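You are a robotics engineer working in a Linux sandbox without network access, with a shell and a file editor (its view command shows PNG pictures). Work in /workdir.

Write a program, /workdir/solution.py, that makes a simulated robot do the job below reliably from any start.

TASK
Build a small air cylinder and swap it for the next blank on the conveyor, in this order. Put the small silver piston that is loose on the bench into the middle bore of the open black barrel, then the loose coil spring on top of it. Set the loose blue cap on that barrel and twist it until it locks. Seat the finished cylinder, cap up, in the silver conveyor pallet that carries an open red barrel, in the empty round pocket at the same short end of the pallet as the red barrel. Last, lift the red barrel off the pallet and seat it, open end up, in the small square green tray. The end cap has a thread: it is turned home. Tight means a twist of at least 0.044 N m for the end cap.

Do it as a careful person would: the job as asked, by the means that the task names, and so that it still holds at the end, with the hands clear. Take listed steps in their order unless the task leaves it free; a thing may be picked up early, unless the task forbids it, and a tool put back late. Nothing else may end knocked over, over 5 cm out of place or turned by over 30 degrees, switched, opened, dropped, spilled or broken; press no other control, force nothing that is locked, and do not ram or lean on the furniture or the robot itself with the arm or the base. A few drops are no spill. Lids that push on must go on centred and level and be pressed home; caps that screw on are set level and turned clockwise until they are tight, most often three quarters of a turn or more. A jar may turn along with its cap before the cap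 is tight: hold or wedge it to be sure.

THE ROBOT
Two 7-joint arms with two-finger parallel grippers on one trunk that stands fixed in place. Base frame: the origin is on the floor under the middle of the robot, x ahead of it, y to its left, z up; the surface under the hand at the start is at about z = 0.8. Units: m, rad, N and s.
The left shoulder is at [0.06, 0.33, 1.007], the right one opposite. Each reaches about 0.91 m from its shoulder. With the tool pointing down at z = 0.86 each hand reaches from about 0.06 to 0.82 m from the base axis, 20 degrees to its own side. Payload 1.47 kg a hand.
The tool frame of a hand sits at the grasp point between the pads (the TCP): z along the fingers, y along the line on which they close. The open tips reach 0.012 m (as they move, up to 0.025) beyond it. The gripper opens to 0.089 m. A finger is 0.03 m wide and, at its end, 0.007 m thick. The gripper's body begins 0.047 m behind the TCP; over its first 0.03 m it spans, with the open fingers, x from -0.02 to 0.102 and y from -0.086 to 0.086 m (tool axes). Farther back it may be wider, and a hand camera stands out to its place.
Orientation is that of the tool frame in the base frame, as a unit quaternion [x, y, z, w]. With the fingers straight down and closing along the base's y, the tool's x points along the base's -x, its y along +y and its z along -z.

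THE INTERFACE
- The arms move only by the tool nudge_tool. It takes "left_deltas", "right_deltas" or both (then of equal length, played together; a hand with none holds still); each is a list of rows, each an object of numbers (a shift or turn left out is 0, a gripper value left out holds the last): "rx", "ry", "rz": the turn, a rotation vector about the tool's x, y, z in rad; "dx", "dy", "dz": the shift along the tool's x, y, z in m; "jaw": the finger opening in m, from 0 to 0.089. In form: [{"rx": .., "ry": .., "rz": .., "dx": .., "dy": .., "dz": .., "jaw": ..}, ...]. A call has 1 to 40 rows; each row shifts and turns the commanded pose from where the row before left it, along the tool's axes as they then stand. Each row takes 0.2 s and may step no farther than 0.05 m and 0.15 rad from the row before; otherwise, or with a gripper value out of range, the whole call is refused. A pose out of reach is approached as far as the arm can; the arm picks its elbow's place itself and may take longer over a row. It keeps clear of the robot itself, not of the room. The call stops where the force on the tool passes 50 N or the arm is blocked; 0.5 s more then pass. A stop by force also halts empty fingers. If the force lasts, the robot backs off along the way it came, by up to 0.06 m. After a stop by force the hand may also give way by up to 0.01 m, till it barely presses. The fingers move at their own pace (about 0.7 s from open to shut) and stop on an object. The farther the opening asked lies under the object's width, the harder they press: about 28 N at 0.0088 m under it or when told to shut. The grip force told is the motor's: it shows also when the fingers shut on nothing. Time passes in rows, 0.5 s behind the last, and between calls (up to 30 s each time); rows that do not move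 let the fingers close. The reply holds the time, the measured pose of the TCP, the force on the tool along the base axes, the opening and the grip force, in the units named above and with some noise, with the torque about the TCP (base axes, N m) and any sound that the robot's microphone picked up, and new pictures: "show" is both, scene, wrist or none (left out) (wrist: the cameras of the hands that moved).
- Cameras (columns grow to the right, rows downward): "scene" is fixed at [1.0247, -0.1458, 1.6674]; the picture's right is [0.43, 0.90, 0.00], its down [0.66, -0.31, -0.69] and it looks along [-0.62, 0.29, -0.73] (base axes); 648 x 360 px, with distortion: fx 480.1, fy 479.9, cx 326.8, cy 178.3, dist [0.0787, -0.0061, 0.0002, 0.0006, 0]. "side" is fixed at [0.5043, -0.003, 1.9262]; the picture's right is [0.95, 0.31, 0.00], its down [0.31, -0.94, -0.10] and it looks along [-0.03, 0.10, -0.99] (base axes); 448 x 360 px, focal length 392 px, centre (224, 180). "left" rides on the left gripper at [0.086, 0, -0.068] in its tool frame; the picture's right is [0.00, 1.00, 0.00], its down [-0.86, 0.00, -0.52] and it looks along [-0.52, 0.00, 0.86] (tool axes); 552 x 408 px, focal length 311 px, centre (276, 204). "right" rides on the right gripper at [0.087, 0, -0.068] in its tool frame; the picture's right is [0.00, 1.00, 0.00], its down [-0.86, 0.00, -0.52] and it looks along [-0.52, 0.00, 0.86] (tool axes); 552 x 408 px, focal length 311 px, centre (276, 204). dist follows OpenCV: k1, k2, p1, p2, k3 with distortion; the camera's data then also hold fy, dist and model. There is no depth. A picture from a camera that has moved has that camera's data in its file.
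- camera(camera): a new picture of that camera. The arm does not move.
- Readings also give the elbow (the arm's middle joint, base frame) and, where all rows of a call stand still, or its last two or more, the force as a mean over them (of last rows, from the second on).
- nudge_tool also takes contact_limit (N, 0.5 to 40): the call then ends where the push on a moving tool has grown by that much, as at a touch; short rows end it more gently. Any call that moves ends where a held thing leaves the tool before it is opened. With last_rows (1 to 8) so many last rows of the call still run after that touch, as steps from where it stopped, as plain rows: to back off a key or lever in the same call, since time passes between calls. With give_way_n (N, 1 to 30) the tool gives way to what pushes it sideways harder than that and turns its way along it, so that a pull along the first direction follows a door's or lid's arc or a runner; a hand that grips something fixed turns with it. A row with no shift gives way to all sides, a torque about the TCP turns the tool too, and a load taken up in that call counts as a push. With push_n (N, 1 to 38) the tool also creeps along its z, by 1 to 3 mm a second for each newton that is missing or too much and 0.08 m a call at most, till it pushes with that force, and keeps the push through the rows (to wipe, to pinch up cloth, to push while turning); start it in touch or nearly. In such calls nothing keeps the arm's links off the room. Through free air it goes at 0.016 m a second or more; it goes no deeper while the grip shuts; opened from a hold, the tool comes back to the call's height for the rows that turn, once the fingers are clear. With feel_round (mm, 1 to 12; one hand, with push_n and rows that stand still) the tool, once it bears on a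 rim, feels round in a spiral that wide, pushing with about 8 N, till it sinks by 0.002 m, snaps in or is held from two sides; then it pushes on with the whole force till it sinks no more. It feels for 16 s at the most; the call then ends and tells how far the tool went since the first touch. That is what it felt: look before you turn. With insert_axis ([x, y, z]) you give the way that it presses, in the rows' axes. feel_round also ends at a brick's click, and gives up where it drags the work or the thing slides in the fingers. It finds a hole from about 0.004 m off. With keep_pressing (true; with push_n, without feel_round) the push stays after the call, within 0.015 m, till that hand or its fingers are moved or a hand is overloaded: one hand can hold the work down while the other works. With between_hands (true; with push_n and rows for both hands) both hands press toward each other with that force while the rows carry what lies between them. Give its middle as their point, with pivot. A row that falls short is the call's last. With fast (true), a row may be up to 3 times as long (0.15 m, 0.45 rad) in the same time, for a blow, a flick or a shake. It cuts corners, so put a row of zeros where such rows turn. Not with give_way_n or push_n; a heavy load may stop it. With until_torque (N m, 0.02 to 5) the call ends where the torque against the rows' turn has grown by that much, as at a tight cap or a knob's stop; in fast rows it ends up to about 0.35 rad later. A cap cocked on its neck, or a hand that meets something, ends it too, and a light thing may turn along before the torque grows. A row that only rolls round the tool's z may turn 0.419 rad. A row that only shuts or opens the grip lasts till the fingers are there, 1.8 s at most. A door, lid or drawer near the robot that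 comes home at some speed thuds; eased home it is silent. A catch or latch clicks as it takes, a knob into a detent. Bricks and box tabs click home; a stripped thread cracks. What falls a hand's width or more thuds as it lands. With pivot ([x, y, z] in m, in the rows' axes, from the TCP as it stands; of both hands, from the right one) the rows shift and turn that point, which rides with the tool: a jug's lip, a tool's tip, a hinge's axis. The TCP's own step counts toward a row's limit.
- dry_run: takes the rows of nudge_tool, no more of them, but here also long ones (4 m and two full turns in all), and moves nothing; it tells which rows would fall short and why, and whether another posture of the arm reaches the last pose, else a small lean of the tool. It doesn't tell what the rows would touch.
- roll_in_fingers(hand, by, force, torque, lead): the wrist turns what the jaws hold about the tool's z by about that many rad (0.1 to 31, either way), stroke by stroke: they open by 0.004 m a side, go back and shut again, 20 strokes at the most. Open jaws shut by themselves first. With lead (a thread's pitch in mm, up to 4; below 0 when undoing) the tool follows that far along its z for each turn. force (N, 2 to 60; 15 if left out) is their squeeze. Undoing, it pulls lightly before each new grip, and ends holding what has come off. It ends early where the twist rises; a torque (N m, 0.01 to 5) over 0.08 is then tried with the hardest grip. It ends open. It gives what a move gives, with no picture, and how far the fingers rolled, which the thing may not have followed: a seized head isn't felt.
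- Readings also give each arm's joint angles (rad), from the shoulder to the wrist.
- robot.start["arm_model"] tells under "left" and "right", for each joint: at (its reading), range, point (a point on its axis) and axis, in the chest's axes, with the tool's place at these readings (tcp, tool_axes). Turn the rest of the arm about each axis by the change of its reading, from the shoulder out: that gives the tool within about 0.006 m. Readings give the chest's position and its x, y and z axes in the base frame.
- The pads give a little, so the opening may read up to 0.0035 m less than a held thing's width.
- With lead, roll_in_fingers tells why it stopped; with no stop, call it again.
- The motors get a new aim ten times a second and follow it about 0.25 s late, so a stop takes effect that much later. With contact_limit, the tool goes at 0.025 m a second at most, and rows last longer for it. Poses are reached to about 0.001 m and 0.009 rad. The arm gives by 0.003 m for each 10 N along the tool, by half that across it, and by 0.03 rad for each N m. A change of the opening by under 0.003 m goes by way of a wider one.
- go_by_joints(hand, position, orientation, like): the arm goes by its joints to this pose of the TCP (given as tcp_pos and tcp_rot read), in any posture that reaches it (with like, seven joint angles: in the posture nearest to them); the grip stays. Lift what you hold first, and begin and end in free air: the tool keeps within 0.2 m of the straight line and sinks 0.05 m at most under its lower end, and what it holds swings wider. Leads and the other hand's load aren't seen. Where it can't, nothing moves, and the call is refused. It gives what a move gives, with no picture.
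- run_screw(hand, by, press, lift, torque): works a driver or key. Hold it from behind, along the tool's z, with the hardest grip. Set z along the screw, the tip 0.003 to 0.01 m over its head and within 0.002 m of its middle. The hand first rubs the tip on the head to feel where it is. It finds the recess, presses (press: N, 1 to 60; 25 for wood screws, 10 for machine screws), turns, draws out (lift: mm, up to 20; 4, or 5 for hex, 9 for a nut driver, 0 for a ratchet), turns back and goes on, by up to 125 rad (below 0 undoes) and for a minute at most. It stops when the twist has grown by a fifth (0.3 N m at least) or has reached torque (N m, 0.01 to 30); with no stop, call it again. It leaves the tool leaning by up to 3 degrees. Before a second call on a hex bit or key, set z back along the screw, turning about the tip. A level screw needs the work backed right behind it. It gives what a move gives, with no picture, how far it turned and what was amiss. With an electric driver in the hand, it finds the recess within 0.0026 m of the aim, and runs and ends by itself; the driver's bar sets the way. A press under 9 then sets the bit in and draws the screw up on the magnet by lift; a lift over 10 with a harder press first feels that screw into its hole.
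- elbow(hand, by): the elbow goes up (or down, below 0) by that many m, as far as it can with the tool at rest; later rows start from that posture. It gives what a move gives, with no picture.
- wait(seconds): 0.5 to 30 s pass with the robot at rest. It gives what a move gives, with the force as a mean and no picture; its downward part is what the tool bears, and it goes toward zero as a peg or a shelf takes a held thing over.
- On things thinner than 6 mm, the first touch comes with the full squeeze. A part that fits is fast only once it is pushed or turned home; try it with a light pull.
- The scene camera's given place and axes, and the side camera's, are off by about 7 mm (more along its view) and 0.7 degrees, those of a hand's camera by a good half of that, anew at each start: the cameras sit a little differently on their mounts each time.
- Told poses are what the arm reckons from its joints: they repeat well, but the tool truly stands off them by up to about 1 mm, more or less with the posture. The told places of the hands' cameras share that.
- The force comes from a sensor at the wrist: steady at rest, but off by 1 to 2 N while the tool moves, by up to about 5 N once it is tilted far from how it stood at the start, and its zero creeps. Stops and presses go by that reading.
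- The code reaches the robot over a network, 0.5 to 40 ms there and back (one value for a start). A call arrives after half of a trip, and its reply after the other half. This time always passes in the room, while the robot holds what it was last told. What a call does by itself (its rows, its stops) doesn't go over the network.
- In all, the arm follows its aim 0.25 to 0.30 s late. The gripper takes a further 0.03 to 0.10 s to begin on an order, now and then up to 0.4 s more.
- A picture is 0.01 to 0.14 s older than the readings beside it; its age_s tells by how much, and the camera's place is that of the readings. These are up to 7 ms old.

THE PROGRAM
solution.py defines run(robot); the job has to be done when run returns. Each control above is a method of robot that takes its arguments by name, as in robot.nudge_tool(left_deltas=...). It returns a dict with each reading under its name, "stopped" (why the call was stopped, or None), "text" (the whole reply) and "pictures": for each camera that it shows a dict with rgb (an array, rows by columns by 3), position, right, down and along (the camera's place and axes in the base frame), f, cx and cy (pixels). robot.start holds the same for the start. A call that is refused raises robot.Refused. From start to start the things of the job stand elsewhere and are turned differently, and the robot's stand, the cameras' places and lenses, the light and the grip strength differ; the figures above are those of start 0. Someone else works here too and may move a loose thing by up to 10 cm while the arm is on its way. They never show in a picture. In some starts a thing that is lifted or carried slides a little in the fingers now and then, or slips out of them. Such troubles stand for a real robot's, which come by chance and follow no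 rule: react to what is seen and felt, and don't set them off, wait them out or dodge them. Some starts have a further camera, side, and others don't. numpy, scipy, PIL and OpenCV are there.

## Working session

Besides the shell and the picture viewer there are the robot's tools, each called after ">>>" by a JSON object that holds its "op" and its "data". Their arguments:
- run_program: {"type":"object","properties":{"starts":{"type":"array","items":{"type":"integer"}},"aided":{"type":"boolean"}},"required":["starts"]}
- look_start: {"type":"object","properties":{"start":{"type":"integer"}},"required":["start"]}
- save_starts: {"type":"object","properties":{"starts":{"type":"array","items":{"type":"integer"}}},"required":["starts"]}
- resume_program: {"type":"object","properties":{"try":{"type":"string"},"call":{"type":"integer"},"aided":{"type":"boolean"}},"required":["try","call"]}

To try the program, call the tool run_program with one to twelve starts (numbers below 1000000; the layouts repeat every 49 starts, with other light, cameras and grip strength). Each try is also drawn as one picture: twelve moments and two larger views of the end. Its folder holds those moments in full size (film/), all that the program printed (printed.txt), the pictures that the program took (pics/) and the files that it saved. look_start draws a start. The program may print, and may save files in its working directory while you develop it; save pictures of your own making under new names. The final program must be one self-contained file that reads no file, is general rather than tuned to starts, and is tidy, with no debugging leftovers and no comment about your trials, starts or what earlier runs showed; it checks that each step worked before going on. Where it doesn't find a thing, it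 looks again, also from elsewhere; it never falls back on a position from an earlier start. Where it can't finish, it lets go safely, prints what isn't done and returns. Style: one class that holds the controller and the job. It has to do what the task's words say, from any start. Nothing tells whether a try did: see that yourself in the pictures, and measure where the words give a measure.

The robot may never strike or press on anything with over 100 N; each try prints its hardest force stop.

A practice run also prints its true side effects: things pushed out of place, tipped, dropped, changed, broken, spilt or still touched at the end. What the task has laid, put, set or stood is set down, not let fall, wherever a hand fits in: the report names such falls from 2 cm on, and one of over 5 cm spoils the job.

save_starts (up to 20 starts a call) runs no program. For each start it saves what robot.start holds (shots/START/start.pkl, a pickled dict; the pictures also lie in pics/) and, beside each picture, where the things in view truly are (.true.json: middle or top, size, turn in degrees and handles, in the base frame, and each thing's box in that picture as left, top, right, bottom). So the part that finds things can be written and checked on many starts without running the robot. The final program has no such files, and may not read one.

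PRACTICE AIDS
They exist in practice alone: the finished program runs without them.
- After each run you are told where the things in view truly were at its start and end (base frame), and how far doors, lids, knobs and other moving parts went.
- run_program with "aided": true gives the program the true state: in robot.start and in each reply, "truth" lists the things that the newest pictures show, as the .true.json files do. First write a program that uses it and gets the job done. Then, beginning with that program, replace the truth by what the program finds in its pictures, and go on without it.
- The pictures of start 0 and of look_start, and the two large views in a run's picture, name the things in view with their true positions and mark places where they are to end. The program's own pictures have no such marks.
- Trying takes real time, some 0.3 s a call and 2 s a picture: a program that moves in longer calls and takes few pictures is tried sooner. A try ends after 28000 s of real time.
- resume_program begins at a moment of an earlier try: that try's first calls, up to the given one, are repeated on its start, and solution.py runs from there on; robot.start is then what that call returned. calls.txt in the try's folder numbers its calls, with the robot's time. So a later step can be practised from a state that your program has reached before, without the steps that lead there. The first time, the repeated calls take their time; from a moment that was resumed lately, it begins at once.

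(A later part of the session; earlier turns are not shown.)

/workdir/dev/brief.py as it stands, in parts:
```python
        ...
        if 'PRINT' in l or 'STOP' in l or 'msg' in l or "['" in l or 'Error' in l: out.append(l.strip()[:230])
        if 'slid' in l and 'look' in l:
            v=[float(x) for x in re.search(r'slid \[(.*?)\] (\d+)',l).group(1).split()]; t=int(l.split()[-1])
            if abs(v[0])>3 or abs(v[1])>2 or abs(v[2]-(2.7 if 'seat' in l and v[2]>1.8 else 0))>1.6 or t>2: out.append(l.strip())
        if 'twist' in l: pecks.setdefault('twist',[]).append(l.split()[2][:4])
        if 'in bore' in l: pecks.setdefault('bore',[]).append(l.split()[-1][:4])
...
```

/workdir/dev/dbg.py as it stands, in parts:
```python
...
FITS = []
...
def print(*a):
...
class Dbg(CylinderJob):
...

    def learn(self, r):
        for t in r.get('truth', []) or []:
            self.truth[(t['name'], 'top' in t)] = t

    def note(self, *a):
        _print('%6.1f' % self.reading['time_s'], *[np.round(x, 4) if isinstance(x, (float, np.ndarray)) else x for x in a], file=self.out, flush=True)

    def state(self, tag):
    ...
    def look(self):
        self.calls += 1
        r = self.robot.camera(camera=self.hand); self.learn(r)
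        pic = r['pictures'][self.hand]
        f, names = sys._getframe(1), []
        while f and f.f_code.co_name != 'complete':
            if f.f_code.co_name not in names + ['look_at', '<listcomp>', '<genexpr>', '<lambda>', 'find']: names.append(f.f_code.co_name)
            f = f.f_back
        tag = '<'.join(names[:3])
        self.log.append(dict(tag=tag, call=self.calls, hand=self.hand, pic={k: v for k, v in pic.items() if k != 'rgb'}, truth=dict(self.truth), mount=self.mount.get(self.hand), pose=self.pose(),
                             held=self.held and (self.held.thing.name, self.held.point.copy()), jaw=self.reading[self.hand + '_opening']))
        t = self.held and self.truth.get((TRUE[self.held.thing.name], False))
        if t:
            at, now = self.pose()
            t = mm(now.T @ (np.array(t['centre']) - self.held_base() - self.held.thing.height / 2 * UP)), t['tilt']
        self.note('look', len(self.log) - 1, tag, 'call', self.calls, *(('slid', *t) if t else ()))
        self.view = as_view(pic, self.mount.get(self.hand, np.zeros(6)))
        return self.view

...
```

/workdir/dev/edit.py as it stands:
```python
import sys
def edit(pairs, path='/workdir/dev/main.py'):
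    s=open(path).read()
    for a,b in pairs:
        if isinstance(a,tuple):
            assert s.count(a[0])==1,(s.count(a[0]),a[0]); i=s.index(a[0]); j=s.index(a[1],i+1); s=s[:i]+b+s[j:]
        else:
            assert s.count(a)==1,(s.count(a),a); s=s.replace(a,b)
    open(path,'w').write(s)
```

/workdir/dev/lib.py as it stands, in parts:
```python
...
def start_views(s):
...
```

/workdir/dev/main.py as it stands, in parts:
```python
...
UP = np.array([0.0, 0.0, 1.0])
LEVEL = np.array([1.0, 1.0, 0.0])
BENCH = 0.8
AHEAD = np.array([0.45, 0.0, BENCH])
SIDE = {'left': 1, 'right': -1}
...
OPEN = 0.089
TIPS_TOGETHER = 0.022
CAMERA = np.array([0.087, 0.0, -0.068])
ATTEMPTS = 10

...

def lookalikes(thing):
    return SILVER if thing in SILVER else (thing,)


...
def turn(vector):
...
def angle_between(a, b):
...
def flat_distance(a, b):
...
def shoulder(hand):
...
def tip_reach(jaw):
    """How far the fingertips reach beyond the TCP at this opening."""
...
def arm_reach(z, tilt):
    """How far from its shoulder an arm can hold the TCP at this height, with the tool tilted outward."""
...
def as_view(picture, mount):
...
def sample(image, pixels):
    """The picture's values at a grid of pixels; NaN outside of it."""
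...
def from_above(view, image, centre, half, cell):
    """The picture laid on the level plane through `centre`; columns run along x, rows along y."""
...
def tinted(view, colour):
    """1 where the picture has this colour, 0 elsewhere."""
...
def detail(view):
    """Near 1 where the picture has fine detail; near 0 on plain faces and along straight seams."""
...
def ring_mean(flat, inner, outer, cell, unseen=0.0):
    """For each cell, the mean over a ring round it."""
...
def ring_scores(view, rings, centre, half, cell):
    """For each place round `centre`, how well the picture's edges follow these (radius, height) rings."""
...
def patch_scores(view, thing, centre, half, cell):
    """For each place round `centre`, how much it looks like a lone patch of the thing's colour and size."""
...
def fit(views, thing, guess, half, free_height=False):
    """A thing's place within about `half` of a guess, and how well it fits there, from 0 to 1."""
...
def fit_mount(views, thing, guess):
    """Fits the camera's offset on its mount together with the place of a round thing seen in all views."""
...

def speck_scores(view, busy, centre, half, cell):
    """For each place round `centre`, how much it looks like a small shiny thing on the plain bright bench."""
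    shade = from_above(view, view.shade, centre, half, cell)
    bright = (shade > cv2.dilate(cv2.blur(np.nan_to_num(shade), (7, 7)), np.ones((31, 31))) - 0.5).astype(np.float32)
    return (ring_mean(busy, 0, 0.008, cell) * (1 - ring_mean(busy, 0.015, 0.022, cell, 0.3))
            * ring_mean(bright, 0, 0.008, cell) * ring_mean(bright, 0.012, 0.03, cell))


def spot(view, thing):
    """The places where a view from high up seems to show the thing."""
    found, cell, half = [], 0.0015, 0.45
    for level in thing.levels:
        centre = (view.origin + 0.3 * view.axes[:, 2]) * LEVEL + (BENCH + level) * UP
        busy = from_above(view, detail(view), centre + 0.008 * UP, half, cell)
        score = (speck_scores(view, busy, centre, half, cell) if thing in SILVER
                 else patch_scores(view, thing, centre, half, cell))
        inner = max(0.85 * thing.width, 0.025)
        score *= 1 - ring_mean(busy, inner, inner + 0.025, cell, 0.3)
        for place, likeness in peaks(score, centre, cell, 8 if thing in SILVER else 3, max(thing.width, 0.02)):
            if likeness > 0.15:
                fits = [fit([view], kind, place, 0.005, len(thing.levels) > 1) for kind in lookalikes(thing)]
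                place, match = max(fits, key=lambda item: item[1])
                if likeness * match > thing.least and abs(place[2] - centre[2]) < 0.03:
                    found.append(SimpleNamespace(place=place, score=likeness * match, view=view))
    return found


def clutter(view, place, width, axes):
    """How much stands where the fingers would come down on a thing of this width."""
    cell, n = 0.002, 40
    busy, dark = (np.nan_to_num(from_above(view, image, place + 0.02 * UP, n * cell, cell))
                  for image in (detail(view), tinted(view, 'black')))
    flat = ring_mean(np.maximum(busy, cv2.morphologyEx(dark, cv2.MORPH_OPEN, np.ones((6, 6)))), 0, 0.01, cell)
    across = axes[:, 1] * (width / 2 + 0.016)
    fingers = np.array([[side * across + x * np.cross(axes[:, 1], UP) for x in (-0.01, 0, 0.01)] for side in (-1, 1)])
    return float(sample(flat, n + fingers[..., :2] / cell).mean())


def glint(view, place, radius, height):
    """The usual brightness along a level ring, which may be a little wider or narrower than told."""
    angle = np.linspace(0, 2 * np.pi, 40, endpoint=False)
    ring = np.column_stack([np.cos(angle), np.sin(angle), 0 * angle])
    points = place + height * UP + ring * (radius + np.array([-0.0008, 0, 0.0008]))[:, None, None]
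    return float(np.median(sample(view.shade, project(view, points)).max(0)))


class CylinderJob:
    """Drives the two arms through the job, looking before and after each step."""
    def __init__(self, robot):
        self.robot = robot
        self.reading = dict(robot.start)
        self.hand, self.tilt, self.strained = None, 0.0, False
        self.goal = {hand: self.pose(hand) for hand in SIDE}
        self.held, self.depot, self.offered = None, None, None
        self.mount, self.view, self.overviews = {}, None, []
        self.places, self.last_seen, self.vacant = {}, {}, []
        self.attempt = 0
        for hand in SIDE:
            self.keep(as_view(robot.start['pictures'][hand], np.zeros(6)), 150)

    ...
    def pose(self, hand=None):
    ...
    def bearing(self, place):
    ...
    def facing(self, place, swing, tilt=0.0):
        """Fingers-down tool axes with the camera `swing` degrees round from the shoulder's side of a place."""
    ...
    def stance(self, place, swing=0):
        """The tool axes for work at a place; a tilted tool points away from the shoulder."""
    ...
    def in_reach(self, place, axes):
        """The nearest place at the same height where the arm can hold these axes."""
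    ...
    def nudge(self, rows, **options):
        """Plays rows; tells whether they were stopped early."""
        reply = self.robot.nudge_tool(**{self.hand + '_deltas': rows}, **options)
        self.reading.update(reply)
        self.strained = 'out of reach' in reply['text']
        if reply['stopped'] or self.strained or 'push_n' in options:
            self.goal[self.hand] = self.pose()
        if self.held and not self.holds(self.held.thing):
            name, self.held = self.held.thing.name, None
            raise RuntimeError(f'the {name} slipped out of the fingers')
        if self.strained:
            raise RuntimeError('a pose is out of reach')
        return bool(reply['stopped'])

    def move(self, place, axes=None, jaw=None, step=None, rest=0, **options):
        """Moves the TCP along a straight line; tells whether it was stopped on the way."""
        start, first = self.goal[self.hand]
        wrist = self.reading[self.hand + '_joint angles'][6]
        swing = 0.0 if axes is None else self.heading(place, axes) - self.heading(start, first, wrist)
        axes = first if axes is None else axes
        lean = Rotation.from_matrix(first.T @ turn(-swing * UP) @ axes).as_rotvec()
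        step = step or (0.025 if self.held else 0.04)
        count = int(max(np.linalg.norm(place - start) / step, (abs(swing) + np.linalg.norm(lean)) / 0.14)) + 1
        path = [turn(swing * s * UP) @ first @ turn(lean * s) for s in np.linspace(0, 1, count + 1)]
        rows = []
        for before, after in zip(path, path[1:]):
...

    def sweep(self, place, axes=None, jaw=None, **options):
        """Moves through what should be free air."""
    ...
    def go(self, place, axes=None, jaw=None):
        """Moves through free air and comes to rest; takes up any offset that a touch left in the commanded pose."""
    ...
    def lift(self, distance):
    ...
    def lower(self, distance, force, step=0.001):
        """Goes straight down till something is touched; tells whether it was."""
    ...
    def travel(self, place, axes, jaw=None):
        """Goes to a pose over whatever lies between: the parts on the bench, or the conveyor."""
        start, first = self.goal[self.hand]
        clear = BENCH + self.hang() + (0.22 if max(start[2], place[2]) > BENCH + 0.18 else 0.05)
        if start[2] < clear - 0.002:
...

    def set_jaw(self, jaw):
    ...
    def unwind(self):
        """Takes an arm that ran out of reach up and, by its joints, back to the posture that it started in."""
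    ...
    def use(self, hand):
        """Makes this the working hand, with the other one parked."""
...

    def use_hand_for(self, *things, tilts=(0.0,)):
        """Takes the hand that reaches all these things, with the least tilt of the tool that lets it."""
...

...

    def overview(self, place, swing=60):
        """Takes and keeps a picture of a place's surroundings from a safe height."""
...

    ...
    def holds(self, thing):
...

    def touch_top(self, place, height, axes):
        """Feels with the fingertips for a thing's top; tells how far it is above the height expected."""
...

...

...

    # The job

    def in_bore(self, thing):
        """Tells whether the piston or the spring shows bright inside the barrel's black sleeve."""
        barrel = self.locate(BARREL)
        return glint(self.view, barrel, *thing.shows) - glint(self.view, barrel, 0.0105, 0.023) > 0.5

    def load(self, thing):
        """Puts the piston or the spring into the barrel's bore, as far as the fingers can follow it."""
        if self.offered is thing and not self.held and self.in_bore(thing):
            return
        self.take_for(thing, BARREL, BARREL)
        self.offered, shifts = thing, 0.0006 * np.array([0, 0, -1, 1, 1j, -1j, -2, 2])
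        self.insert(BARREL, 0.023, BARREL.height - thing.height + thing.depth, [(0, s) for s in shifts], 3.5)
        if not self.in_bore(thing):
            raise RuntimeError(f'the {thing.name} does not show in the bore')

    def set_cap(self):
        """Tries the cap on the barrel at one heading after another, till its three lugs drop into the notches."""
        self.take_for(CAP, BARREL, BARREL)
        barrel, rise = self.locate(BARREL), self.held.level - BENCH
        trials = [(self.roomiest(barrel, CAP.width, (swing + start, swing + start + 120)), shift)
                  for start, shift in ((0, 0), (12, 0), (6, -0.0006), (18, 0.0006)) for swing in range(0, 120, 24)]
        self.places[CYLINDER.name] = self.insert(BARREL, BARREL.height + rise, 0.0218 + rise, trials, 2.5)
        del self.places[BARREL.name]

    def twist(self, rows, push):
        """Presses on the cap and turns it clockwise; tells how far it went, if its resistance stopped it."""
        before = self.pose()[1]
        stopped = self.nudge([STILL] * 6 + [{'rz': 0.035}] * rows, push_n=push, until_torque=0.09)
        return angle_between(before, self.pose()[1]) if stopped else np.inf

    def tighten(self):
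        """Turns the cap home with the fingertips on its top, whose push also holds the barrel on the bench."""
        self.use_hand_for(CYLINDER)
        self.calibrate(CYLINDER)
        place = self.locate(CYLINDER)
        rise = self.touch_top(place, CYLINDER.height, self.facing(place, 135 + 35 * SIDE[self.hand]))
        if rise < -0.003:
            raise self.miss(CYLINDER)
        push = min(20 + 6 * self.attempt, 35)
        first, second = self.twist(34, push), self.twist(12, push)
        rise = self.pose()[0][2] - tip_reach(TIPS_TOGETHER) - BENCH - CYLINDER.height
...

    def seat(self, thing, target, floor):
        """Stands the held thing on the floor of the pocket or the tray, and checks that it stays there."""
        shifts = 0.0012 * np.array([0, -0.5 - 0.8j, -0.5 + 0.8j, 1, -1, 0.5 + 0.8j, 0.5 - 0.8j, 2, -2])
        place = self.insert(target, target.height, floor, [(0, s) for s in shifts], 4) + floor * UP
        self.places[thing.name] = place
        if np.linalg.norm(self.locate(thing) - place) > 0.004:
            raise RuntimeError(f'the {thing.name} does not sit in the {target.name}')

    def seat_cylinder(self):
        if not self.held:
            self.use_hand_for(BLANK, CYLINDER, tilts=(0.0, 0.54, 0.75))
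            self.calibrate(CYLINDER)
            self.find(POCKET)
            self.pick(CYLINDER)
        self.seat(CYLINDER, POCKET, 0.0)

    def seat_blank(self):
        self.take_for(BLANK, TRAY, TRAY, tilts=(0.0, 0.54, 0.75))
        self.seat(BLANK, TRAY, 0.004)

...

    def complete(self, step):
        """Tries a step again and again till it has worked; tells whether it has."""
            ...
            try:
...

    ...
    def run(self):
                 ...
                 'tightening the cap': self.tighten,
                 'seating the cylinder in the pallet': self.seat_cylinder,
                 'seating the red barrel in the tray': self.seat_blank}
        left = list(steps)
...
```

```bash
cd /workdir/dev; cat > /tmp/e.py <<'EOF'
from edit import edit
edit([
(('ATTEMPTS = 10', 'def lookalikes'), '''ATTEMPTS = 14
SHIFTS = np.array([0, -1, 1, 1j, -1j, -2, 2, 0, -1 + 1j, 1 - 1j, 1 + 1j, -1 - 1j, 2j, -2j, -3, 3, 0])


def part(name, **facts):
    """A thing's sizes in m, measured up from its base. A coloured thing is known by its silhouette from `foot`
    to `height`, a silver one by `rings` of (radius, height). It may stand at `levels` over the bench. From afar
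    it scores at `least` so much, from near about `usual`. It is gripped `depth` under its top. In the barrel it
    is known by the ring that it `shows`."""
    plain = dict(colour=None, rings=None, square=False, foot=0.0, levels=(0.0,), least=0.36, usual=1.0)
    return SimpleNamespace(**{**plain, 'name': name, **facts})


PISTON = part('piston', width=0.008, height=0.022, depth=0.015, least=0.06, usual=0.39, shows=(0.0025, 0.0245),
              rings=[(0.0079, 0.001), (0.0079, 0.004), (0.004, 0.022), (0.0015, 0.0225)])
SPRING = part('spring', width=0.0153, height=0.016, depth=0.009, least=0.06, usual=0.46, shows=(0.0071, 0.023),
              rings=[(0.0078, 0.002), (0.0078, 0.014)])
BARREL = part('black barrel', colour='black', width=0.04, height=0.025)
CAP = part('cap', colour='blue', width=0.04, foot=0.005, height=0.008, depth=0.006)
CYLINDER = part('cylinder', colour='blue', width=0.04, foot=0.026, height=0.029, depth=0.015,
                levels=(0.0, 0.145, 0.185))
BLANK = part('red barrel', colour='red', width=0.04, foot=0.006, height=0.025, depth=0.011, least=0.2,
             levels=(0.145, 0.185, 0.0))
TRAY = part('tray', colour='green', width=0.06, height=0.01, square=True)
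POCKET = part('pocket', rings=[(0.021, 0.007)], height=0.007)
SILVER = (PISTON, SPRING)


'''),
(('def speck_scores', 'def clutter'), '''def speck_scores(view, busy, centre, half, cell):
    """For each place round `centre`, how much it looks like a small, round, shiny thing on the bright bench."""
    shade = from_above(view, view.shade, centre, half, cell)
    bright = (shade > cv2.dilate(cv2.blur(np.nan_to_num(shade), (11, 11)), np.ones((47, 47))) - 0.5).astype(np.float32)
    coloured = from_above(view, np.max([tinted(view, c) for c in ('black', 'blue', 'red', 'green')], 0),
                          centre, half, cell)
    rings = np.max([ring_scores(view, kind.rings, centre, half, cell) * PISTON.usual / kind.usual for kind in SILVER], 0)
    return (rings * ring_mean(busy, 0, 0.008, cell) * (1 - ring_mean(busy, 0.015, 0.022, cell, 0.3))
            * ring_mean(bright, 0.012, 0.03, cell) * (1 - ring_mean(coloured, 0, 0.016, cell, 1.0)) ** 2)


def spot(view, thing):
    """The places where a view from high up seems to show the thing."""
    found, cell, half = [], 0.001 if thing in SILVER else 0.0015, 0.42
    for level in thing.levels:
        centre = (view.origin + 0.3 * view.axes[:, 2]) * LEVEL + (BENCH + level) * UP
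        busy = from_above(view, detail(view), centre + 0.008 * UP, half, cell)
        scores = (speck_scores(view, busy, centre, half, cell) if thing in SILVER
                  else patch_scores(view, thing, centre, half, cell))
        inner = max(0.85 * thing.width, 0.025)
        scores *= 1 - ring_mean(busy, inner, inner + 0.025, cell, 0.3)
        for place, score in peaks(scores, centre, cell, 5 if thing in SILVER else 3, max(thing.width, 0.02)):
            if thing.colour and score > thing.least:
                place, match = fit([view], thing, place, 0.005, level > 0)
                score *= match
            if score > thing.least and abs(place[2] - centre[2]) < 0.03:
                found.append(SimpleNamespace(place=place, score=score, view=view))
    return found


def obstacles(view, centre, half, cell):
    """For each place round `centre`, how much seems to stand there; 1 where the view does not reach."""
    busy, dark = (from_above(view, image, centre, half, cell) for image in (detail(view), tinted(view, 'black')))
    dark = cv2.morphologyEx(np.nan_to_num(dark), cv2.MORPH_OPEN, np.ones((round(0.012 / cell),) * 2))
    return ring_mean(np.maximum(busy, dark), 0, 0.01, cell, 1.0)


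'''),
(('def clutter', 'def glint'), '''def clutter(view, place, width, axes):
    """How much stands where the fingers would come down on a thing of this width."""
    cell, n = 0.002, 40
    across = axes[:, 1] * (width / 2 + 0.016)
    fingers = np.array([[side * across + x * np.cross(axes[:, 1], UP) for x in (-0.01, 0, 0.01)] for side in (-1, 1)])
    return float(sample(obstacles(view, place + 0.02 * UP, n * cell, cell), n + fingers[..., :2] / cell).mean())


def crowding(view, start, end):
    """The most that seems to stand in the way of a hand that skims the bench from one thing to another."""
    cell, n, middle = 0.002, 130, (start + end) / 2
    lane = np.zeros((2 * n + 1,) * 2, np.uint8)
    ends = [tuple(int(v) for v in n + (place - middle)[:2] / cell) for place in (start, end)]
    cv2.line(lane, *ends, 1, int(0.07 / cell))
    for point in ends:
        cv2.circle(lane, point, int(0.038 / cell), 0, -1)
    return float(np.max(lane * obstacles(view, middle + 0.012 * UP, n * cell, cell)))


'''),
('''self.places, self.last_seen, self.vacant = {}, {}, []''','''self.places, self.last_seen, self.strikes = {}, {}, []'''),
(('        if self.held and not self.holds(self.held.thing):', '        if self.strained:\n            raise'), '''        if self.held and self.reading[self.hand + '_opening'] < self.held.thing.width - 0.004:
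            name, self.held = self.held.thing.name, None
            self.last_seen[name] = self.pose()[0]
            raise RuntimeError(f'the {name} slipped out of the fingers')
'''),
('''step=None, rest=0, **options):''','''step=0.045, rest=0, **options):'''),
('''        step = step or (0.025 if self.held else 0.04)
''',''),
('''> BENCH + 0.18 else 0.05)''','''> BENCH + 0.18 else 0.048)'''),
(('    def use_hand_for', '    # The job'), '''    def use_hand_for(self, mark, *others, tilts=(0.0,)):
        """Takes the hand that reaches all these things, with the least tilt of the tool that lets it, and
        calibrates its camera on the first of them."""
        places = [self.find(thing) for thing in (mark, *others)]
        for tilt in tilts:
            spare = {hand: min(arm_reach(p[2] + 0.1, tilt) - flat_distance(p, shoulder(hand)) for p in places)
                     for hand in SIDE}
            hand = self.hand if spare[self.hand] > 0.08 else max(SIDE, key=spare.get)
            if spare[hand] > 0.02:
                self.use(hand)
                self.tilt = tilt
                return self.calibrate(mark)
        for thing in (mark, *others):
            self.miss(thing)
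        raise RuntimeError('no hand reaches that far')

    # Looking

    def look(self):
        picture = self.robot.camera(camera=self.hand)['pictures'][self.hand]
        self.view = as_view(picture, self.mount.get(self.hand, np.zeros(6)))
        return self.view

    def look_at(self, place, axes, height, slant=None, aside=0.0):
        """Takes a picture with the TCP `height` over a place, or shifted so that the line of sight has this slant."""
        station = place + height * UP + aside * axes[:, 1]
        if slant is not None:
            ahead, camera = np.cross(axes[:, 1], UP), axes @ CAMERA
            slant = max(slant - np.arcsin(axes[2, 0]), -0.15)
            station -= ahead * (ahead @ camera + (height + camera[2]) * np.tan(slant))
        self.travel(self.in_reach(station, axes), axes, OPEN)
        return self.look()

    def keep(self, view, swing):
        view.swing, view.time = swing, self.reading['time_s']
        self.overviews.append(view)
        return view

    def overview(self, place, swing):
        """Takes and keeps a picture of a place's surroundings from a safe height, or from as near as the arm gets."""
        ease = {hand: abs(flat_distance(place, shoulder(hand)) - 0.44) for hand in SIDE}
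        if ease.get(self.hand, 1.0) > 0.2:
            self.use(min(SIDE, key=ease.get))
        try:
            self.look_at(place, self.facing(place, swing), min(0.27, BENCH + 0.38 - place[2]), slant=0.4)
        except RuntimeError:
            self.look()
            self.recover()
        return self.keep(self.view, swing)

    def is_open(self, lead):
        """Tells whether a lead is in the work space, is no other thing's place and hasn't proved empty."""
        taken = [place for name, place in self.places.items() if name != POCKET.name]
        empty = [time for place, time in self.strikes if flat_distance(lead.place, place) < 0.015]
        reach = 0.85 if lead.place[2] > BENCH else 0.68
        return (lead.place[0] > 0.2 and min(flat_distance(lead.place, shoulder(hand)) for hand in SIDE) < reach
                and all(flat_distance(lead.place, place) > 0.015 for place in taken)
                and len(empty) < 2 and all(time < lead.view.time for time in empty))

    def search(self, thing):
        """Finds a place on which two views from high up agree. A thing that went astray is first sought where
        it was last, any other in the pictures at hand; then comes a look all round."""
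        middle = self.last_seen.get(thing.name, self.places.get(BARREL.name, AHEAD))
        grid = sorted((np.array([x, y, BENCH + thing.levels[0] * (y > 0)]) for x in (0.35, 0.55)
                       for y in (-0.3, 0.0, 0.25, 0.5)), key=lambda place: flat_distance(place, middle))
        lookouts, views = [(place, swing) for swing in (60, 150) for place in grid], []
        if thing.name in self.last_seen:
            lookouts[:0] = [(np.r_[middle[:2], BENCH], swing) for swing in (60, 150)]
        else:
            views = self.overviews[:2] + self.overviews[2:][-4:]
        leads = [lead for view in views for lead in spot(view, thing)]
        for lookout in lookouts:
            for _ in range(3):
                lead = max(filter(self.is_open, leads), default=None,
                           key=lambda item: item.score / (1 + (flat_distance(item.place, middle) / 0.3) ** 2))
                if not lead:
                    break
                fresh = spot(self.overview(lead.place, 210 - lead.view.swing), thing)
                for other in sorted(fresh, key=lambda item: -item.score):
                    if np.linalg.norm(other.place - lead.place) < (0.06 if lead.place[2] > BENCH else 0.018):
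                        return other.place
                self.strikes.append((lead.place, self.reading['time_s']))
                leads += fresh
            leads += spot(self.overview(*lookout), thing)
        self.strikes = []
        raise RuntimeError(f'the {thing.name} is nowhere to be seen')

    def search_pocket(self):
        """Finds the empty pocket next to the red barrel: those at the pallet's other end are twice as far off."""
        blank = self.locate(BLANK)
        for swing in (0, 30, 90 if not self.tilt else -30):
            view = self.look_at(blank, self.stance(blank, swing), 0.16, slant=0.44)
            for place, score in peaks(ring_scores(view, POCKET.rings, blank, 0.09, 0.0004), blank, 0.0004, 4):
                if score > 0.4 and 0.045 < flat_distance(place, blank) < 0.09:
                    return place
        raise RuntimeError('there is no empty pocket beside the red barrel')

    def find(self, thing):
        """Roughly where a thing's base is."""
        if thing.name not in self.places:
            self.places[thing.name] = self.search_pocket() if thing is POCKET else self.search(thing)
        return self.places[thing.name]

    def miss(self, thing):
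        """Gives up a thing's place; returns the trouble to raise."""
        self.last_seen[thing.name] = self.places.pop(thing.name)
        self.strikes.append((self.last_seen[thing.name], self.reading['time_s']))
        return RuntimeError(f'the {thing.name} is not where it was seen')

    def calibrate(self, thing):
        """Finds how this hand's camera sits on its mount, from views all round a thing on the bench."""
        if self.hand in self.mount:
            return
        place = self.find(thing)
        poses = [(50, 0.175, None, -0.04), (50, 0.09, None, 0.0), (110, 0.10, 0.25, 0.0),
                 (170, 0.09, None, 0.0), (170, 0.175, 0.25, 0.04)]
        views = [self.look_at(place, self.facing(place, swing), *pose) for swing, *pose in poses]
        mount, place, share = fit_mount(views, thing, place)
        if share < 0.72:
            raise self.miss(thing)
        self.mount[self.hand], self.places[thing.name] = mount, place

    def examine(self, thing, place):
        """Takes a close look at a place; tells which thing of this sort stands there, if any, and just where."""
        axes, height = self.stance(place), 0.1 if thing is TRAY else 0.08
        raised = bool(thing.colour and place[2] > BENCH + 0.002)
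        views = [self.look_at(place, self.stance(place, 80), height)] if thing in SILVER else []
        if raised or thing in SILVER:
            views.append(self.look_at(place, axes, height))
        views.append(self.look_at(place, axes, height, slant=0.25))
        fits = [(kind, *fit(views, kind, place, 0.012, raised)) for kind in lookalikes(thing)]
        kind, found, score = max(fits, key=lambda item: item[2] / item[0].usual)
        return (kind, found) if score > 0.52 * kind.usual else (None, None)

    def locate(self, thing):
        """Just where a thing's base is."""
        kind, found = self.examine(thing, self.find(thing))
        if not kind:
            raise self.miss(thing)
        del self.places[thing.name]
        self.places[kind.name] = found
        if kind is not thing:
            raise RuntimeError(f'that is the {kind.name}, not the {thing.name}')
        return found

    def roomiest(self, place, width, swings):
        """Of these swings, the first that keeps the fingers clear of whatever the last picture shows near a place."""
        costs = [clutter(self.view, place, width, self.stance(place, swing)) for swing in swings]
        return next(swing for swing, cost in zip(swings, costs) if cost < min(costs) + 0.03)

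    def way_is_free(self, start, end):
        """Looks whether the bench is bare between two things."""
        middle = (start + end) / 2
        swing = np.degrees(np.arctan2(*(end - start)[1::-1]) + np.pi / 2 - self.bearing(middle)) * SIDE[self.hand]
        view = self.look_at(middle, self.facing(middle, 50 + (swing - 50) % 180), 0.24, slant=0.3)
        return crowding(view, start, end) < 0.5

    # Handling

    def held_base(self):
        at, axes = self.pose()
        return at + axes @ self.held.point

    def touch(self, place, axes, jaw=TIPS_TOGETHER, above=0.008):
        """Feels with the fingertips for a surface; tells how far it is above the place where it is expected."""
        top = place + tip_reach(jaw) * UP
        self.travel(top + above * UP, axes, jaw)
        return self.pose()[0][2] - top[2] if self.lower(above + 0.004, 2) else -np.inf

    def grip(self, thing, place, swing, depth):
        """Shuts the fingers on a thing, with their tips `depth` under its top."""
        axes, wide = self.stance(place, swing), thing.width + 0.01
        goal = place + (thing.height - depth) * UP - axes @ [-0.012 * axes[2, 0], 0, tip_reach(thing.width)]
        self.travel(goal + (depth + 0.008) * UP, axes, wide)
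        if self.move(goal, step=0.003, rest=1, contact_limit=3):
            raise RuntimeError(f'the fingers met something on the way to the {thing.name}')
        self.set_jaw(max(thing.width - 0.011, 0.001))
        if not -0.004 < self.reading[self.hand + '_opening'] - thing.width < 0.002:
            self.open_and_leave(wide)
            raise self.miss(thing)
        at, now = self.pose()
        self.held = SimpleNamespace(thing=thing, swing=swing, point=now.T @ (place - at) * [1, 0, 1])
        self.last_seen[thing.name] = self.places.pop(thing.name)

    def pick(self, thing):
        """Grips a thing and lifts it just clear."""
        place = self.locate(thing)
        swings = np.roll((0, -30, 30) if self.tilt else (0, 30, 60, 90, 120, 150), -self.attempt)
        self.grip(thing, place, self.roomiest(place, thing.width, swings), thing.depth)
        if place[2] == BENCH:
            self.depot = place
        self.lift(thing.depth + 0.004)

    def open_and_leave(self, jaw):
        self.set_jaw(jaw)
        self.lift(0.035)

    def release(self):
        thing, self.held = self.held.thing, None
        self.open_and_leave(thing.width + 0.008)

    def put_down(self):
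        """Sets the held thing down on the spot of the bench that was cleared last."""
        axes = self.stance(self.depot, self.held.swing)
        self.travel(self.depot + 0.015 * UP - axes @ self.held.point, axes)
        self.lower(0.022, 3)
        self.places[self.held.thing.name] = np.r_[self.held_base()[:2], BENCH]
        self.release()

    def bring(self, thing, target):
        """Takes a thing to just over its target, skimming the bench where the way is free; returns that place."""
        place, start = self.find(target), self.find(thing)
        if flat_distance(start, place) > 0.04:
            place = self.locate(target)
        skim = target is BARREL and flat_distance(start, place) > 0.07 and self.way_is_free(start, place)
        self.pick(thing)
        self.offered, axes = thing, self.stance(place, self.held.swing)
        at, goal = self.goal[self.hand][0], place + (target.height + 0.01) * UP - axes @ self.held.point
        if skim:
            beside = goal + (at - goal) * 0.065 / flat_distance(at, goal)
            self.sweep(np.r_[beside[:2], at[2]], axes, step=0.035)
            self.sweep(np.r_[beside[:2], goal[2]])
        (self.go if skim else self.travel)(goal, axes)
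        if self.lower(0.007, 3, step=0.0025):
            self.lift(0.003)
        return place

    def centre(self, place, axes):
        """Brings the held thing's base over a place. The arm's places come in steps of about a millimetre, so
        the last of the miss is taken out by leaning the tool."""
        goal = place - axes @ self.held.point
        goal[2] = self.goal[self.hand][0][2]
        if flat_distance(self.held_base(), place) > 0.0015 or angle_between(self.goal[self.hand][1], axes) > 0.03:
            self.go(goal, axes)
        for _ in range(6):
            base, (goal, goal_axes) = self.held_base(), self.goal[self.hand]
            miss = (place - base) * LEVEL
            if np.linalg.norm(miss) < 0.00025:
                return
            leaned = turn(np.cross(miss, UP) / (goal - base)[2]) @ goal_axes
            if angle_between(leaned, axes) < 0.025:
                self.sweep(goal, leaned, rest=2)
            else:
                self.sweep(goal + miss + (goal_axes - axes) @ self.held.point * LEVEL, axes, rest=2)

    def insert(self, rim, sink, trials, force):
        """Tries the held thing on the middle of a `rim` till it goes more than `sink` past it, and lets go.
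        A trial is a further swing and a shift, as a complex number in the tool's x and y. A thing that has slid
        in the fingers bears sooner, so the highest bearing so far counts as the rim."""
        highest = rim[2]
        for swing, shift in trials:
            axes = self.stance(rim, self.held.swing + swing)
            self.centre(rim + shift.real * np.cross(UP, axes[:, 1]) + shift.imag * axes[:, 1], axes)
            if not self.lower(self.held_base()[2] - rim[2] + 2 * sink + 0.004, force):
                break
            height = self.held_base()[2]
            if height < highest - sink:
                return self.release()
            highest = max(highest, height)
            self.lift(highest + 0.003 - height)
        raise RuntimeError(f'the {self.held.thing.name} did not go in')

'''),
(('    def in_bore', '    def twist'), '''    def in_bore(self, thing):
        """Feels that nothing stands on the barrel, and looks whether the thing shows bright in its black sleeve."""
        barrel = self.locate(BARREL)
        rise = self.touch(barrel + BARREL.height * UP, self.stance(barrel), jaw=0.003, above=0.028)
        if rise > 0.004:
            self.places[thing.name] = barrel + (BARREL.height + rise - thing.height) * UP
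            return False
        barrel = self.locate(BARREL)
        return glint(self.view, barrel, *thing.shows) - glint(self.view, barrel, 0.0105, 0.023) > 0.5

    def load(self, thing):
        """Puts the piston or the spring into the barrel's bore, as far as the fingers can follow it."""
        if self.offered is thing and thing.name not in self.places and self.in_bore(thing):
            return
        self.use_hand_for(BARREL, thing)
        barrel = self.bring(thing, BARREL)
        self.insert(barrel + 0.0245 * UP, 0.004, [(0, shift) for shift in 0.0007 * SHIFTS], 3.5)
        if not self.in_bore(thing):
            raise RuntimeError(f'the {thing.name} is not in the bore')

    def feel_cap(self):
        """Looks and feels for the cap on the barrel; returns where its base is, if it is there."""
        kind, place = self.examine(CYLINDER, self.find(BARREL))
        rise = self.touch(place + CYLINDER.height * UP, self.stance(place), above=0.012) if kind else -np.inf
        if rise > -np.inf:
            return fit([self.view], CAP, place + (CYLINDER.height - CAP.height + rise) * UP, 0.004)[0]
        return None

    def lay_cap(self):
        self.use_hand_for(BARREL, CAP)
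        barrel = self.bring(CAP, BARREL)
        self.centre(barrel, self.stance(barrel, self.held.swing))
        if not self.lower(0.012, 2.5):
            raise self.miss(BARREL)
        self.release()

    def notch_cap(self, place):
        """Tries the cap at one heading after another, till its three lugs drop into the barrel's notches.
        It is held by its very rim, so that the fingers stay above the barrel."""
        self.places[CAP.name] = place
        self.grip(CAP, place, 0, 0.0035)
        self.lift(0.003)
        trials = [(start + swing, shift) for start, shift in ((0, 0), (12, 0), (6, -0.0006), (18, 0.0006))
                  for swing in (24, 48, 72, 96, 0)]
        self.insert(np.r_[self.places[BARREL.name][:2], place[2]], 0.0017, trials, 2.5)

    def set_cap(self):
        notched = BENCH + 0.0234
        cap = self.feel_cap() if self.offered is CAP and CAP.name not in self.places else None
        if cap is None:
            self.lay_cap()
            cap = self.feel_cap()
        if cap is not None and cap[2] > notched:
            self.notch_cap(cap)
            cap = self.feel_cap()
        if cap is None or cap[2] > notched:
            raise RuntimeError('the cap does not sit in the barrel')
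        self.places[CYLINDER.name] = self.places.pop(BARREL.name)

'''),
('''        self.use_hand_for(CYLINDER)
        self.calibrate(CYLINDER)
        place = self.locate(CYLINDER)
        rise = self.touch_top(place, CYLINDER.height, self.facing(place, 135 + 35 * SIDE[self.hand]))
''','''        self.use_hand_for(CYLINDER)
        place = self.locate(CYLINDER)
        rise = self.touch(place + CYLINDER.height * UP, self.facing(place, 135 + 35 * SIDE[self.hand]))
'''),
(('    def seat(self', '    def complete'), '''    def sits(self, thing, floor):
        """Looks whether a thing stands on a floor; one that stands just off it is noted to be picked anew."""
        kind, place = self.examine(thing, floor)
        if kind:
            self.places[thing.name] = place
        return bool(kind) and flat_distance(place, floor) < 0.0035 and place[2] < floor[2] + 0.0022

    def seat(self, thing, target, floor, hand_for):
        """Stands a thing on the floor of the pocket or the tray."""
        if self.offered is thing and thing.name not in self.places and self.sits(thing, self.find(target) + floor * UP):
            return
        self.use_hand_for(*hand_for, tilts=(0.0, 0.54, 0.75))
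        place = self.bring(thing, target)
        trials = [(0, shift) for shift in 0.0013 * SHIFTS]
        self.insert(place + target.height * UP, (target.height - floor) / 2, trials, 4)
        if target is TRAY:
            place = self.locate(TRAY)
        if not self.sits(thing, place + floor * UP):
            raise RuntimeError(f'the {thing.name} does not sit in the {target.name}')

    def recover(self):
        """Eases the hand off whatever it met, and sets down what it holds."""
        self.goal[self.hand] = self.pose()
        if self.strained:
            self.unwind()
        elif self.pose()[0][2] < BENCH + 0.22:
            self.move(self.pose()[0] + 0.01 * UP)
        if self.held:
            self.put_down()

'''),
('''                 'seating the cylinder in the pallet': self.seat_cylinder,
                 'seating the red barrel in the tray': self.seat_blank}''',
'''                 'seating the cylinder in the pallet': lambda: self.seat(CYLINDER, POCKET, 0.0, (CYLINDER, BLANK)),
                 'seating the red barrel in the tray': lambda: self.seat(BLANK, TRAY, 0.004, (TRAY, BLANK))}'''),
])
EOF
python /tmp/e.py 2>&1 || PYTHONPATH=. python /tmp/e.py; python -c "exec(open('main.py').read())"; wc -l main.py; awk 'length>120' main.py
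```

```text
Traceback (most recent call last):
  File "/tmp/e.py", line 1, in <module>
    from edit import edit
ModuleNotFoundError: No module named 'edit'
886 main.py
    rings = np.max([ring_scores(view, kind.rings, centre, half, cell) * PISTON.usual / kind.usual for kind in SILVER], 0)
```

```bash
cd /workdir/dev; cat > /tmp/e.py <<'EOF'
from edit import edit
edit([
('''    rings = np.max([ring_scores(view, kind.rings, centre, half, cell) * PISTON.usual / kind.usual for kind in SILVER], 0)
''','''    rings = np.max([ring_scores(view, kind.rings, centre, half, cell) / kind.usual for kind in SILVER], 0)
'''),
('depth=0.015, least=0.06','depth=0.015, least=0.15'),('depth=0.009, least=0.06','depth=0.009, least=0.15'),
('if place[2] == BENCH:','if place[2] < BENCH + 0.002:'),
('''np.array([x, y, BENCH + thing.levels[0] * (y > 0)]) for x in (0.35, 0.55)
                       for y in (-0.3, 0.0, 0.25, 0.5)), key''','''np.array([x, y, BENCH + thing.levels[0]]) for x in (0.35, 0.55) for y in (-0.3, 0.0, 0.25, 0.5)),
                      key'''),
("if name != POCKET.name]","if name not in (POCKET.name, TRAY.name)]"),
(('    def sits(self','    def recover'),'''    def seat(self, thing, target, floor):
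        """Stands a thing on the floor of the pocket or the tray, and looks whether it stays there."""
        self.use_hand_for(CYLINDER if target is POCKET else TRAY, BLANK, tilts=(0.0, 0.54, 0.75))
        place = self.bring(thing, target)
        trials = [(0, shift) for shift in 0.0013 * SHIFTS]
        self.insert(place + target.height * UP, (target.height - floor) / 2, trials, 4)
        self.places[thing.name] = place + floor * UP
        off = self.locate(thing) - (self.locate(TRAY) if target is TRAY else place)
        if np.hypot(*off[:2]) > 0.004 or off[2] > floor + 0.0022:
            raise RuntimeError(f'the {thing.name} does not sit in the {target.name}')

'''),
('POCKET, 0.0, (CYLINDER, BLANK))','POCKET, 0.0)'),('TRAY, 0.004, (TRAY, BLANK))','TRAY, 0.004)'),
])
edit([
(('    def learn(self','    def note'),'''    def learn(self, r):
        for t in r.get('truth', []) or []:
            k = (t['name'], 'top' in t); old = self.truth.get(k); self.truth[k] = t
            if old and 'centre' in t and 'tilt' in t and (np.linalg.norm(np.array(t['centre']) - old['centre']) > 0.004 or abs(t['tilt'] - old['tilt']) > 3):
                self.note('      NOW', t['name'], t['centre'], 'tilt', t['tilt'], 'was', old['centre'])

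'''),
(("        t = self.held and self.truth","        self.view = as_view"),"        self.note('look', len(self.log) - 1, tag, 'call', self.calls)\n"),
(("    def locate(self","    def roomiest"),'''    def examine(self, thing, place):
        FITS.clear(); kind, p = r = super().examine(thing, place)
        self.note('   located', thing.name, p, FITS[:4], *(self.off(kind, p) if kind else ())); return r

    def way_is_free(self, a, b):
        r = super().way_is_free(a, b); self.log[-1]['ends'] = (a, b); self.note('   way', r, crowding(self.view, a, b)); return r

'''),
("def overview(self, place, swing=60)","def overview(self, place, swing)"),
(("    def touch_top","    def twist"),'''    def touch(self, *a, **k):
        r = super().touch(*a, **k); self.note('   top', r * 1000); return r

'''),
],'/workdir/dev/dbg.py')
edit([(("        if 'slid' in l","        if 'twist'"),'''        if 'NOW' in l and int(l.split('tilt ')[1].split()[0])>3: out.append(l.strip())
        if ' way ' in l and 'PRINT' not in l: pecks.setdefault('way',[]).append(l.split()[-1][:4])
        if '  top ' in l: pecks.setdefault('top',[]).append(l.split()[-1][:4])
''')],'/workdir/dev/brief.py')
EOF
PYTHONPATH=. python /tmp/e.py; cd ..; cat > dev/t.py <<'E'
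exec(open('/workdir/dev/lib.py').read())
bad=0
for s in range(49):
    vs,T=start_views(s)
    L=[l for v in vs for l in spot(v,BLANK)]
    p=T['wide-bore barrel']
    f=[(l.place.round(2).tolist(),round(float(l.score),2)) for l in L if flat_distance(l.place,p)>0.04]
    if f or len(L)==0: print(s,len(L)-len(f),f)
E
python dev/t.py; cat dev/main.py dev/dbg.py > solution.py; awk 'length>120' dev/main.py
```

```text
6 0 []
18 2 [([0.8, 0.17, 0.94], 0.25)]
21 0 []
27 1 [([0.66, 0.19, 0.99], 0.46)]
35 1 [([0.48, 0.73, 0.8], 0.21)]
43 2 [([0.67, 0.19, 0.99], 0.24)]
45 1 [([0.5, 0.72, 0.8], 0.21)]
```

>>> {"op": "run_program", "data": {"starts": [4,8,10,14], "aided": true}}

```text
start 4: the program ran to its end; ended at 505 s after 349 calls; force stops 0; side effects: none; picture: runs/025_start4/film.png
truly, at the start (base frame, m): small piston middle [0.259, -0.201, 0.811], turned 147.0 degrees; barrel black top [0.498, -0.182, 0.802], turned -115.0 degrees; coil spring middle [0.319, -0.31, 0.808], turned 136.0 degrees; narrow-bore barrel middle [0.498, -0.182, 0.812], turned -78.0 degrees; pallet 07 front left pocket top [0.711, 0.274, 0.965], turned -90.0 degrees; wide-bore barrel middle [0.711, 0.208, 0.977], turned -80.0 degrees; green sample tray top [0.571, -0.031, 0.804], turned -177.0 degrees; end cap middle [0.347, -0.2, 0.804], turned -90.0 degrees; relay module middle [0.517, -0.125, 0.821], turned -78.0 degrees; green sample tray middle [0.571, -0.031, 0.805], turned -177.0 degrees
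truly, at the end (base frame, m): small piston middle [0.712, 0.275, 0.978], turned 160.0 degrees; barrel black top [0.711, 0.275, 0.967], turned -78.0 degrees; narrow-bore barrel middle [0.711, 0.275, 0.977], turned -41.0 degrees; pallet 07 front left pocket top [0.711, 0.274, 0.965], turned -90.0 degrees; wide-bore barrel middle [0.571, -0.032, 0.816], turned -104.0 degrees; green sample tray top [0.571, -0.031, 0.804], turned -177.0 degrees; belt stop button middle [0.555, -0.493, 0.854], slid to -0.0 (shut 0.0, open 0.003); belt start button middle [0.555, -0.445, 0.854], slid to -0.0 (shut 0.0, open 0.003)
truly, parts that move: left data plug front screw turns from 0 (shut) to 720 (open) degrees: 0 at the start, 0 to 0 on the way, 0 at the end; left data plug back screw turns from 0 (shut) to 720 (open) degrees: 0 at the start, 0 to 0 on the way, 0 at the end; right data plug front screw turns from 0 (shut) to 720 (open) degrees: 0 at the start, 0 to 0 on the way, 0 at the end; belt start button slides from 0 (shut) to 3 (open) mm: -0 at the start, -0 to -0 on the way, -0 at the end; belt stop button slides from 0 (shut) to 3 (open) mm: -0 at the start, -0 to -0 on the way, -0 at the end; main switch turns from 0 (shut) to 90 (open) degrees: 90 at the start, 90 to 90 on the way, 90 at the end; cap feed button slides from 0 (shut) to 3 (open) mm: -0 at the start, -0 to -0 on the way, -0 at the end; spring feed button slides from 0 (shut) to 3 (open) mm: -0 at the start, -0 to -0 on the way, -0 at the end
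Trouble: that is the spring, not the piston.
Trouble: the piston slipped out of the fingers.
The job is done.

start 8: the program ran to its end; ended at 642 s after 468 calls; force stops 0; side effects: none; picture: runs/025_start8/film.png
truly, at the start (base frame, m): small piston middle [0.306, -0.026, 0.811], turned -151.0 degrees; barrel black top [0.454, -0.137, 0.802], turned 110.0 degrees; coil spring middle [0.369, -0.075, 0.808], turned -102.0 degrees; narrow-bore barrel middle [0.454, -0.137, 0.812], turned 147.0 degrees; pallet 07 front left pocket top [0.711, 0.274, 0.965], turned -90.0 degrees; wide-bore barrel middle [0.711, 0.208, 0.977], turned -80.0 degrees; green sample tray top [0.544, -0.07, 0.804], turned 129.0 degrees
truly, at the end (base frame, m): small piston middle [0.712, 0.275, 0.978], turned -138.0 degrees; barrel black top [0.711, 0.275, 0.967], turned 148.0 degrees; narrow-bore barrel middle [0.711, 0.275, 0.977], turned -175.0 degrees; pallet 07 front left pocket top [0.712, 0.275, 0.965], turned -91.0 degrees; wide-bore barrel middle [0.544, -0.07, 0.816], turned -109.0 degrees; green sample tray top [0.544, -0.07, 0.804], turned 129.0 degrees
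truly, parts that move: belt start button slides from 0 (shut) to 3 (open) mm: -0 at the start, -0 to -0 on the way, -0 at the end; right data plug front screw turns from 0 (shut) to 720 (open) degrees: 0 at the start, 0 to 0 on the way, 0 at the end; breaker box door turns from 0 (shut) to 100 (open) degrees: 0 at the start, 0 to 0 on the way, 0 at the end; left data plug front screw turns from 0 (shut) to 720 (open) degrees: 0 at the start, 0 to 0 on the way, 0 at the end; cap feed button slides from 0 (shut) to 3 (open) mm: -0 at the start, -0 to -0 on the way, -0 at the end; belt stop button slides from 0 (shut) to 3 (open) mm: -0 at the start, -0 to -0 on the way, -0 at the end; circuit breaker turns from 0 (shut) to 50 (open) degrees: 50 at the start, 50 to 50 on the way, 50 at the end; main switch turns from 0 (shut) to 90 (open) degrees: 90 at the start, 90 to 90 on the way, 90 at the end
Trouble: that is the spring, not the piston.
Trouble: the cylinder did not go in.
The job is done.

start 10: the program ran to its end; ended at 419 s after 274 calls; force stops 0; side effects: none; picture: runs/025_start10/film.png
truly, at the start (base frame, m): small piston middle [0.51, -0.211, 0.811], turned 97.0 degrees; barrel black top [0.442, 0.062, 0.802], turned 113.0 degrees; coil spring middle [0.453, -0.222, 0.808], turned -16.0 degrees; narrow-bore barrel middle [0.442, 0.062, 0.812], turned 150.0 degrees; pallet 07 front left pocket top [0.711, 0.324, 0.965], turned -90.0 degrees; wide-bore barrel middle [0.711, 0.258, 0.977], turned -80.0 degrees; green sample tray top [0.527, 0.05, 0.804], turned 85.0 degrees; end cap middle [0.43, -0.075, 0.804], turned -90.0 degrees; relay module middle [0.6, 0.0, 0.821], turned -78.0 degrees; green sample tray middle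 [0.527, 0.05, 0.805], turned 85.0 degrees
truly, at the end (base frame, m): small piston middle [0.711, 0.325, 0.978], turned 167.0 degrees; barrel black top [0.711, 0.325, 0.967], turned 141.0 degrees; narrow-bore barrel middle [0.711, 0.325, 0.977], turned 178.0 degrees; pallet 07 front left pocket top [0.711, 0.324, 0.965], turned -90.0 degrees; wide-bore barrel middle [0.528, 0.05, 0.816], turned -105.0 degrees; green sample tray top [0.527, 0.05, 0.804], turned 85.0 degrees; spring feed button middle [0.555, -0.539, 0.854], slid to -0.0 (shut 0.0, open 0.003); cap feed button middle [0.555, -0.491, 0.854], slid to -0.0 (shut 0.0, open 0.003); belt stop button middle [0.555, -0.443, 0.854], slid to -0.0 (shut 0.0, open 0.003); emergency stop button middle [0.615, -0.633, 0.877], slid to 0.0 (shut 0.0, open 0.007); belt start button middle [0.555, -0.395, 0.854], slid to -0.0 (shut 0.0, open 0.003)
truly, parts that move: spring feed button slides from 0 (shut) to 3 (open) mm: -0 at the start, -0 to -0 on the way, -0 at the end; cap feed button slides from 0 (shut) to 3 (open) mm: -0 at the start, -0 to -0 on the way, -0 at the end; belt stop button slides from 0 (shut) to 3 (open) mm: -0 at the start, -0 to -0 on the way, -0 at the end; emergency stop button slides from 0 (shut) to 7 (open) mm: 0 at the start, 0 to 0 on the way, 0 at the end; belt start button slides from 0 (shut) to 3 (open) mm: -0 at the start, -0 to -0 on the way, -0 at the end; left data plug front screw turns from 0 (shut) to 720 (open) degrees: 0 at the start, 0 to 0 on the way, 0 at the end; left data plug back screw turns from 0 (shut) to 720 (open) degrees: 0 at the start, 0 to 0 on the way, 0 at the end; breaker box door turns from 0 (shut) to 100 (open) degrees: 0 at the start, 0 to 0 on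 the way, 0 at the end
Trouble: that is the spring, not the piston.
The job is done.

start 14: the program ran to its end; ended at 357 s after 249 calls; force stops 0; side effects: none; picture: runs/025_start14/film.png
truly, at the start (base frame, m): small piston middle [0.4, -0.29, 0.811], turned 85.0 degrees; barrel black top [0.399, -0.141, 0.802], turned 54.0 degrees; coil spring middle [0.331, -0.286, 0.808], turned 9.0 degrees; narrow-bore barrel middle [0.399, -0.141, 0.812], turned 91.0 degrees; pallet 07 front left pocket top [0.711, 0.274, 0.965], turned -90.0 degrees; wide-bore barrel middle [0.711, 0.208, 0.977], turned -80.0 degrees; green sample tray top [0.544, 0.043, 0.804], turned -173.0 degrees; end cap middle [0.333, -0.2, 0.804], turned -90.0 degrees; relay module middle [0.503, -0.125, 0.821], turned -78.0 degrees
truly, at the end (base frame, m): small piston middle [0.712, 0.275, 0.978], turned 144.0 degrees; barrel black top [0.711, 0.275, 0.967], turned 97.0 degrees; narrow-bore barrel middle [0.711, 0.275, 0.977], turned 134.0 degrees; pallet 07 front left pocket top [0.711, 0.274, 0.965], turned -90.0 degrees; wide-bore barrel middle [0.544, 0.042, 0.816], turned -100.0 degrees; green sample tray top [0.544, 0.043, 0.804], turned -173.0 degrees; belt start button middle [0.555, -0.445, 0.854], slid to -0.0 (shut 0.0, open 0.003)
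truly, parts that move: breaker box door turns from 0 (shut) to 100 (open) degrees: 0 at the start, 0 to 0 on the way, 0 at the end; belt start button slides from 0 (shut) to 3 (open) mm: -0 at the start, -0 to -0 on the way, -0 at the end; left data plug front screw turns from 0 (shut) to 720 (open) degrees: 0 at the start, 0 to 0 on the way, 0 at the end; main switch turns from 0 (shut) to 90 (open) degrees: 90 at the start, 90 to 90 on the way, 90 at the end; belt stop button slides from 0 (shut) to 3 (open) mm: -0 at the start, -0 to -0 on the way, -0 at the end; cap feed button slides from 0 (shut) to 3 (open) mm: -0 at the start, -0 to -0 on the way, -0 at the end; right data plug front screw turns from 0 (shut) to 720 (open) degrees: 0 at the start, 0 to 0 on the way, 0 at the end; right data plug back screw turns from 0 (shut) to 720 (open) degrees: 0 at the start, 0 to 0 on the way, 0 at the end
Trouble: that is the spring, not the piston.
The job is done.
```

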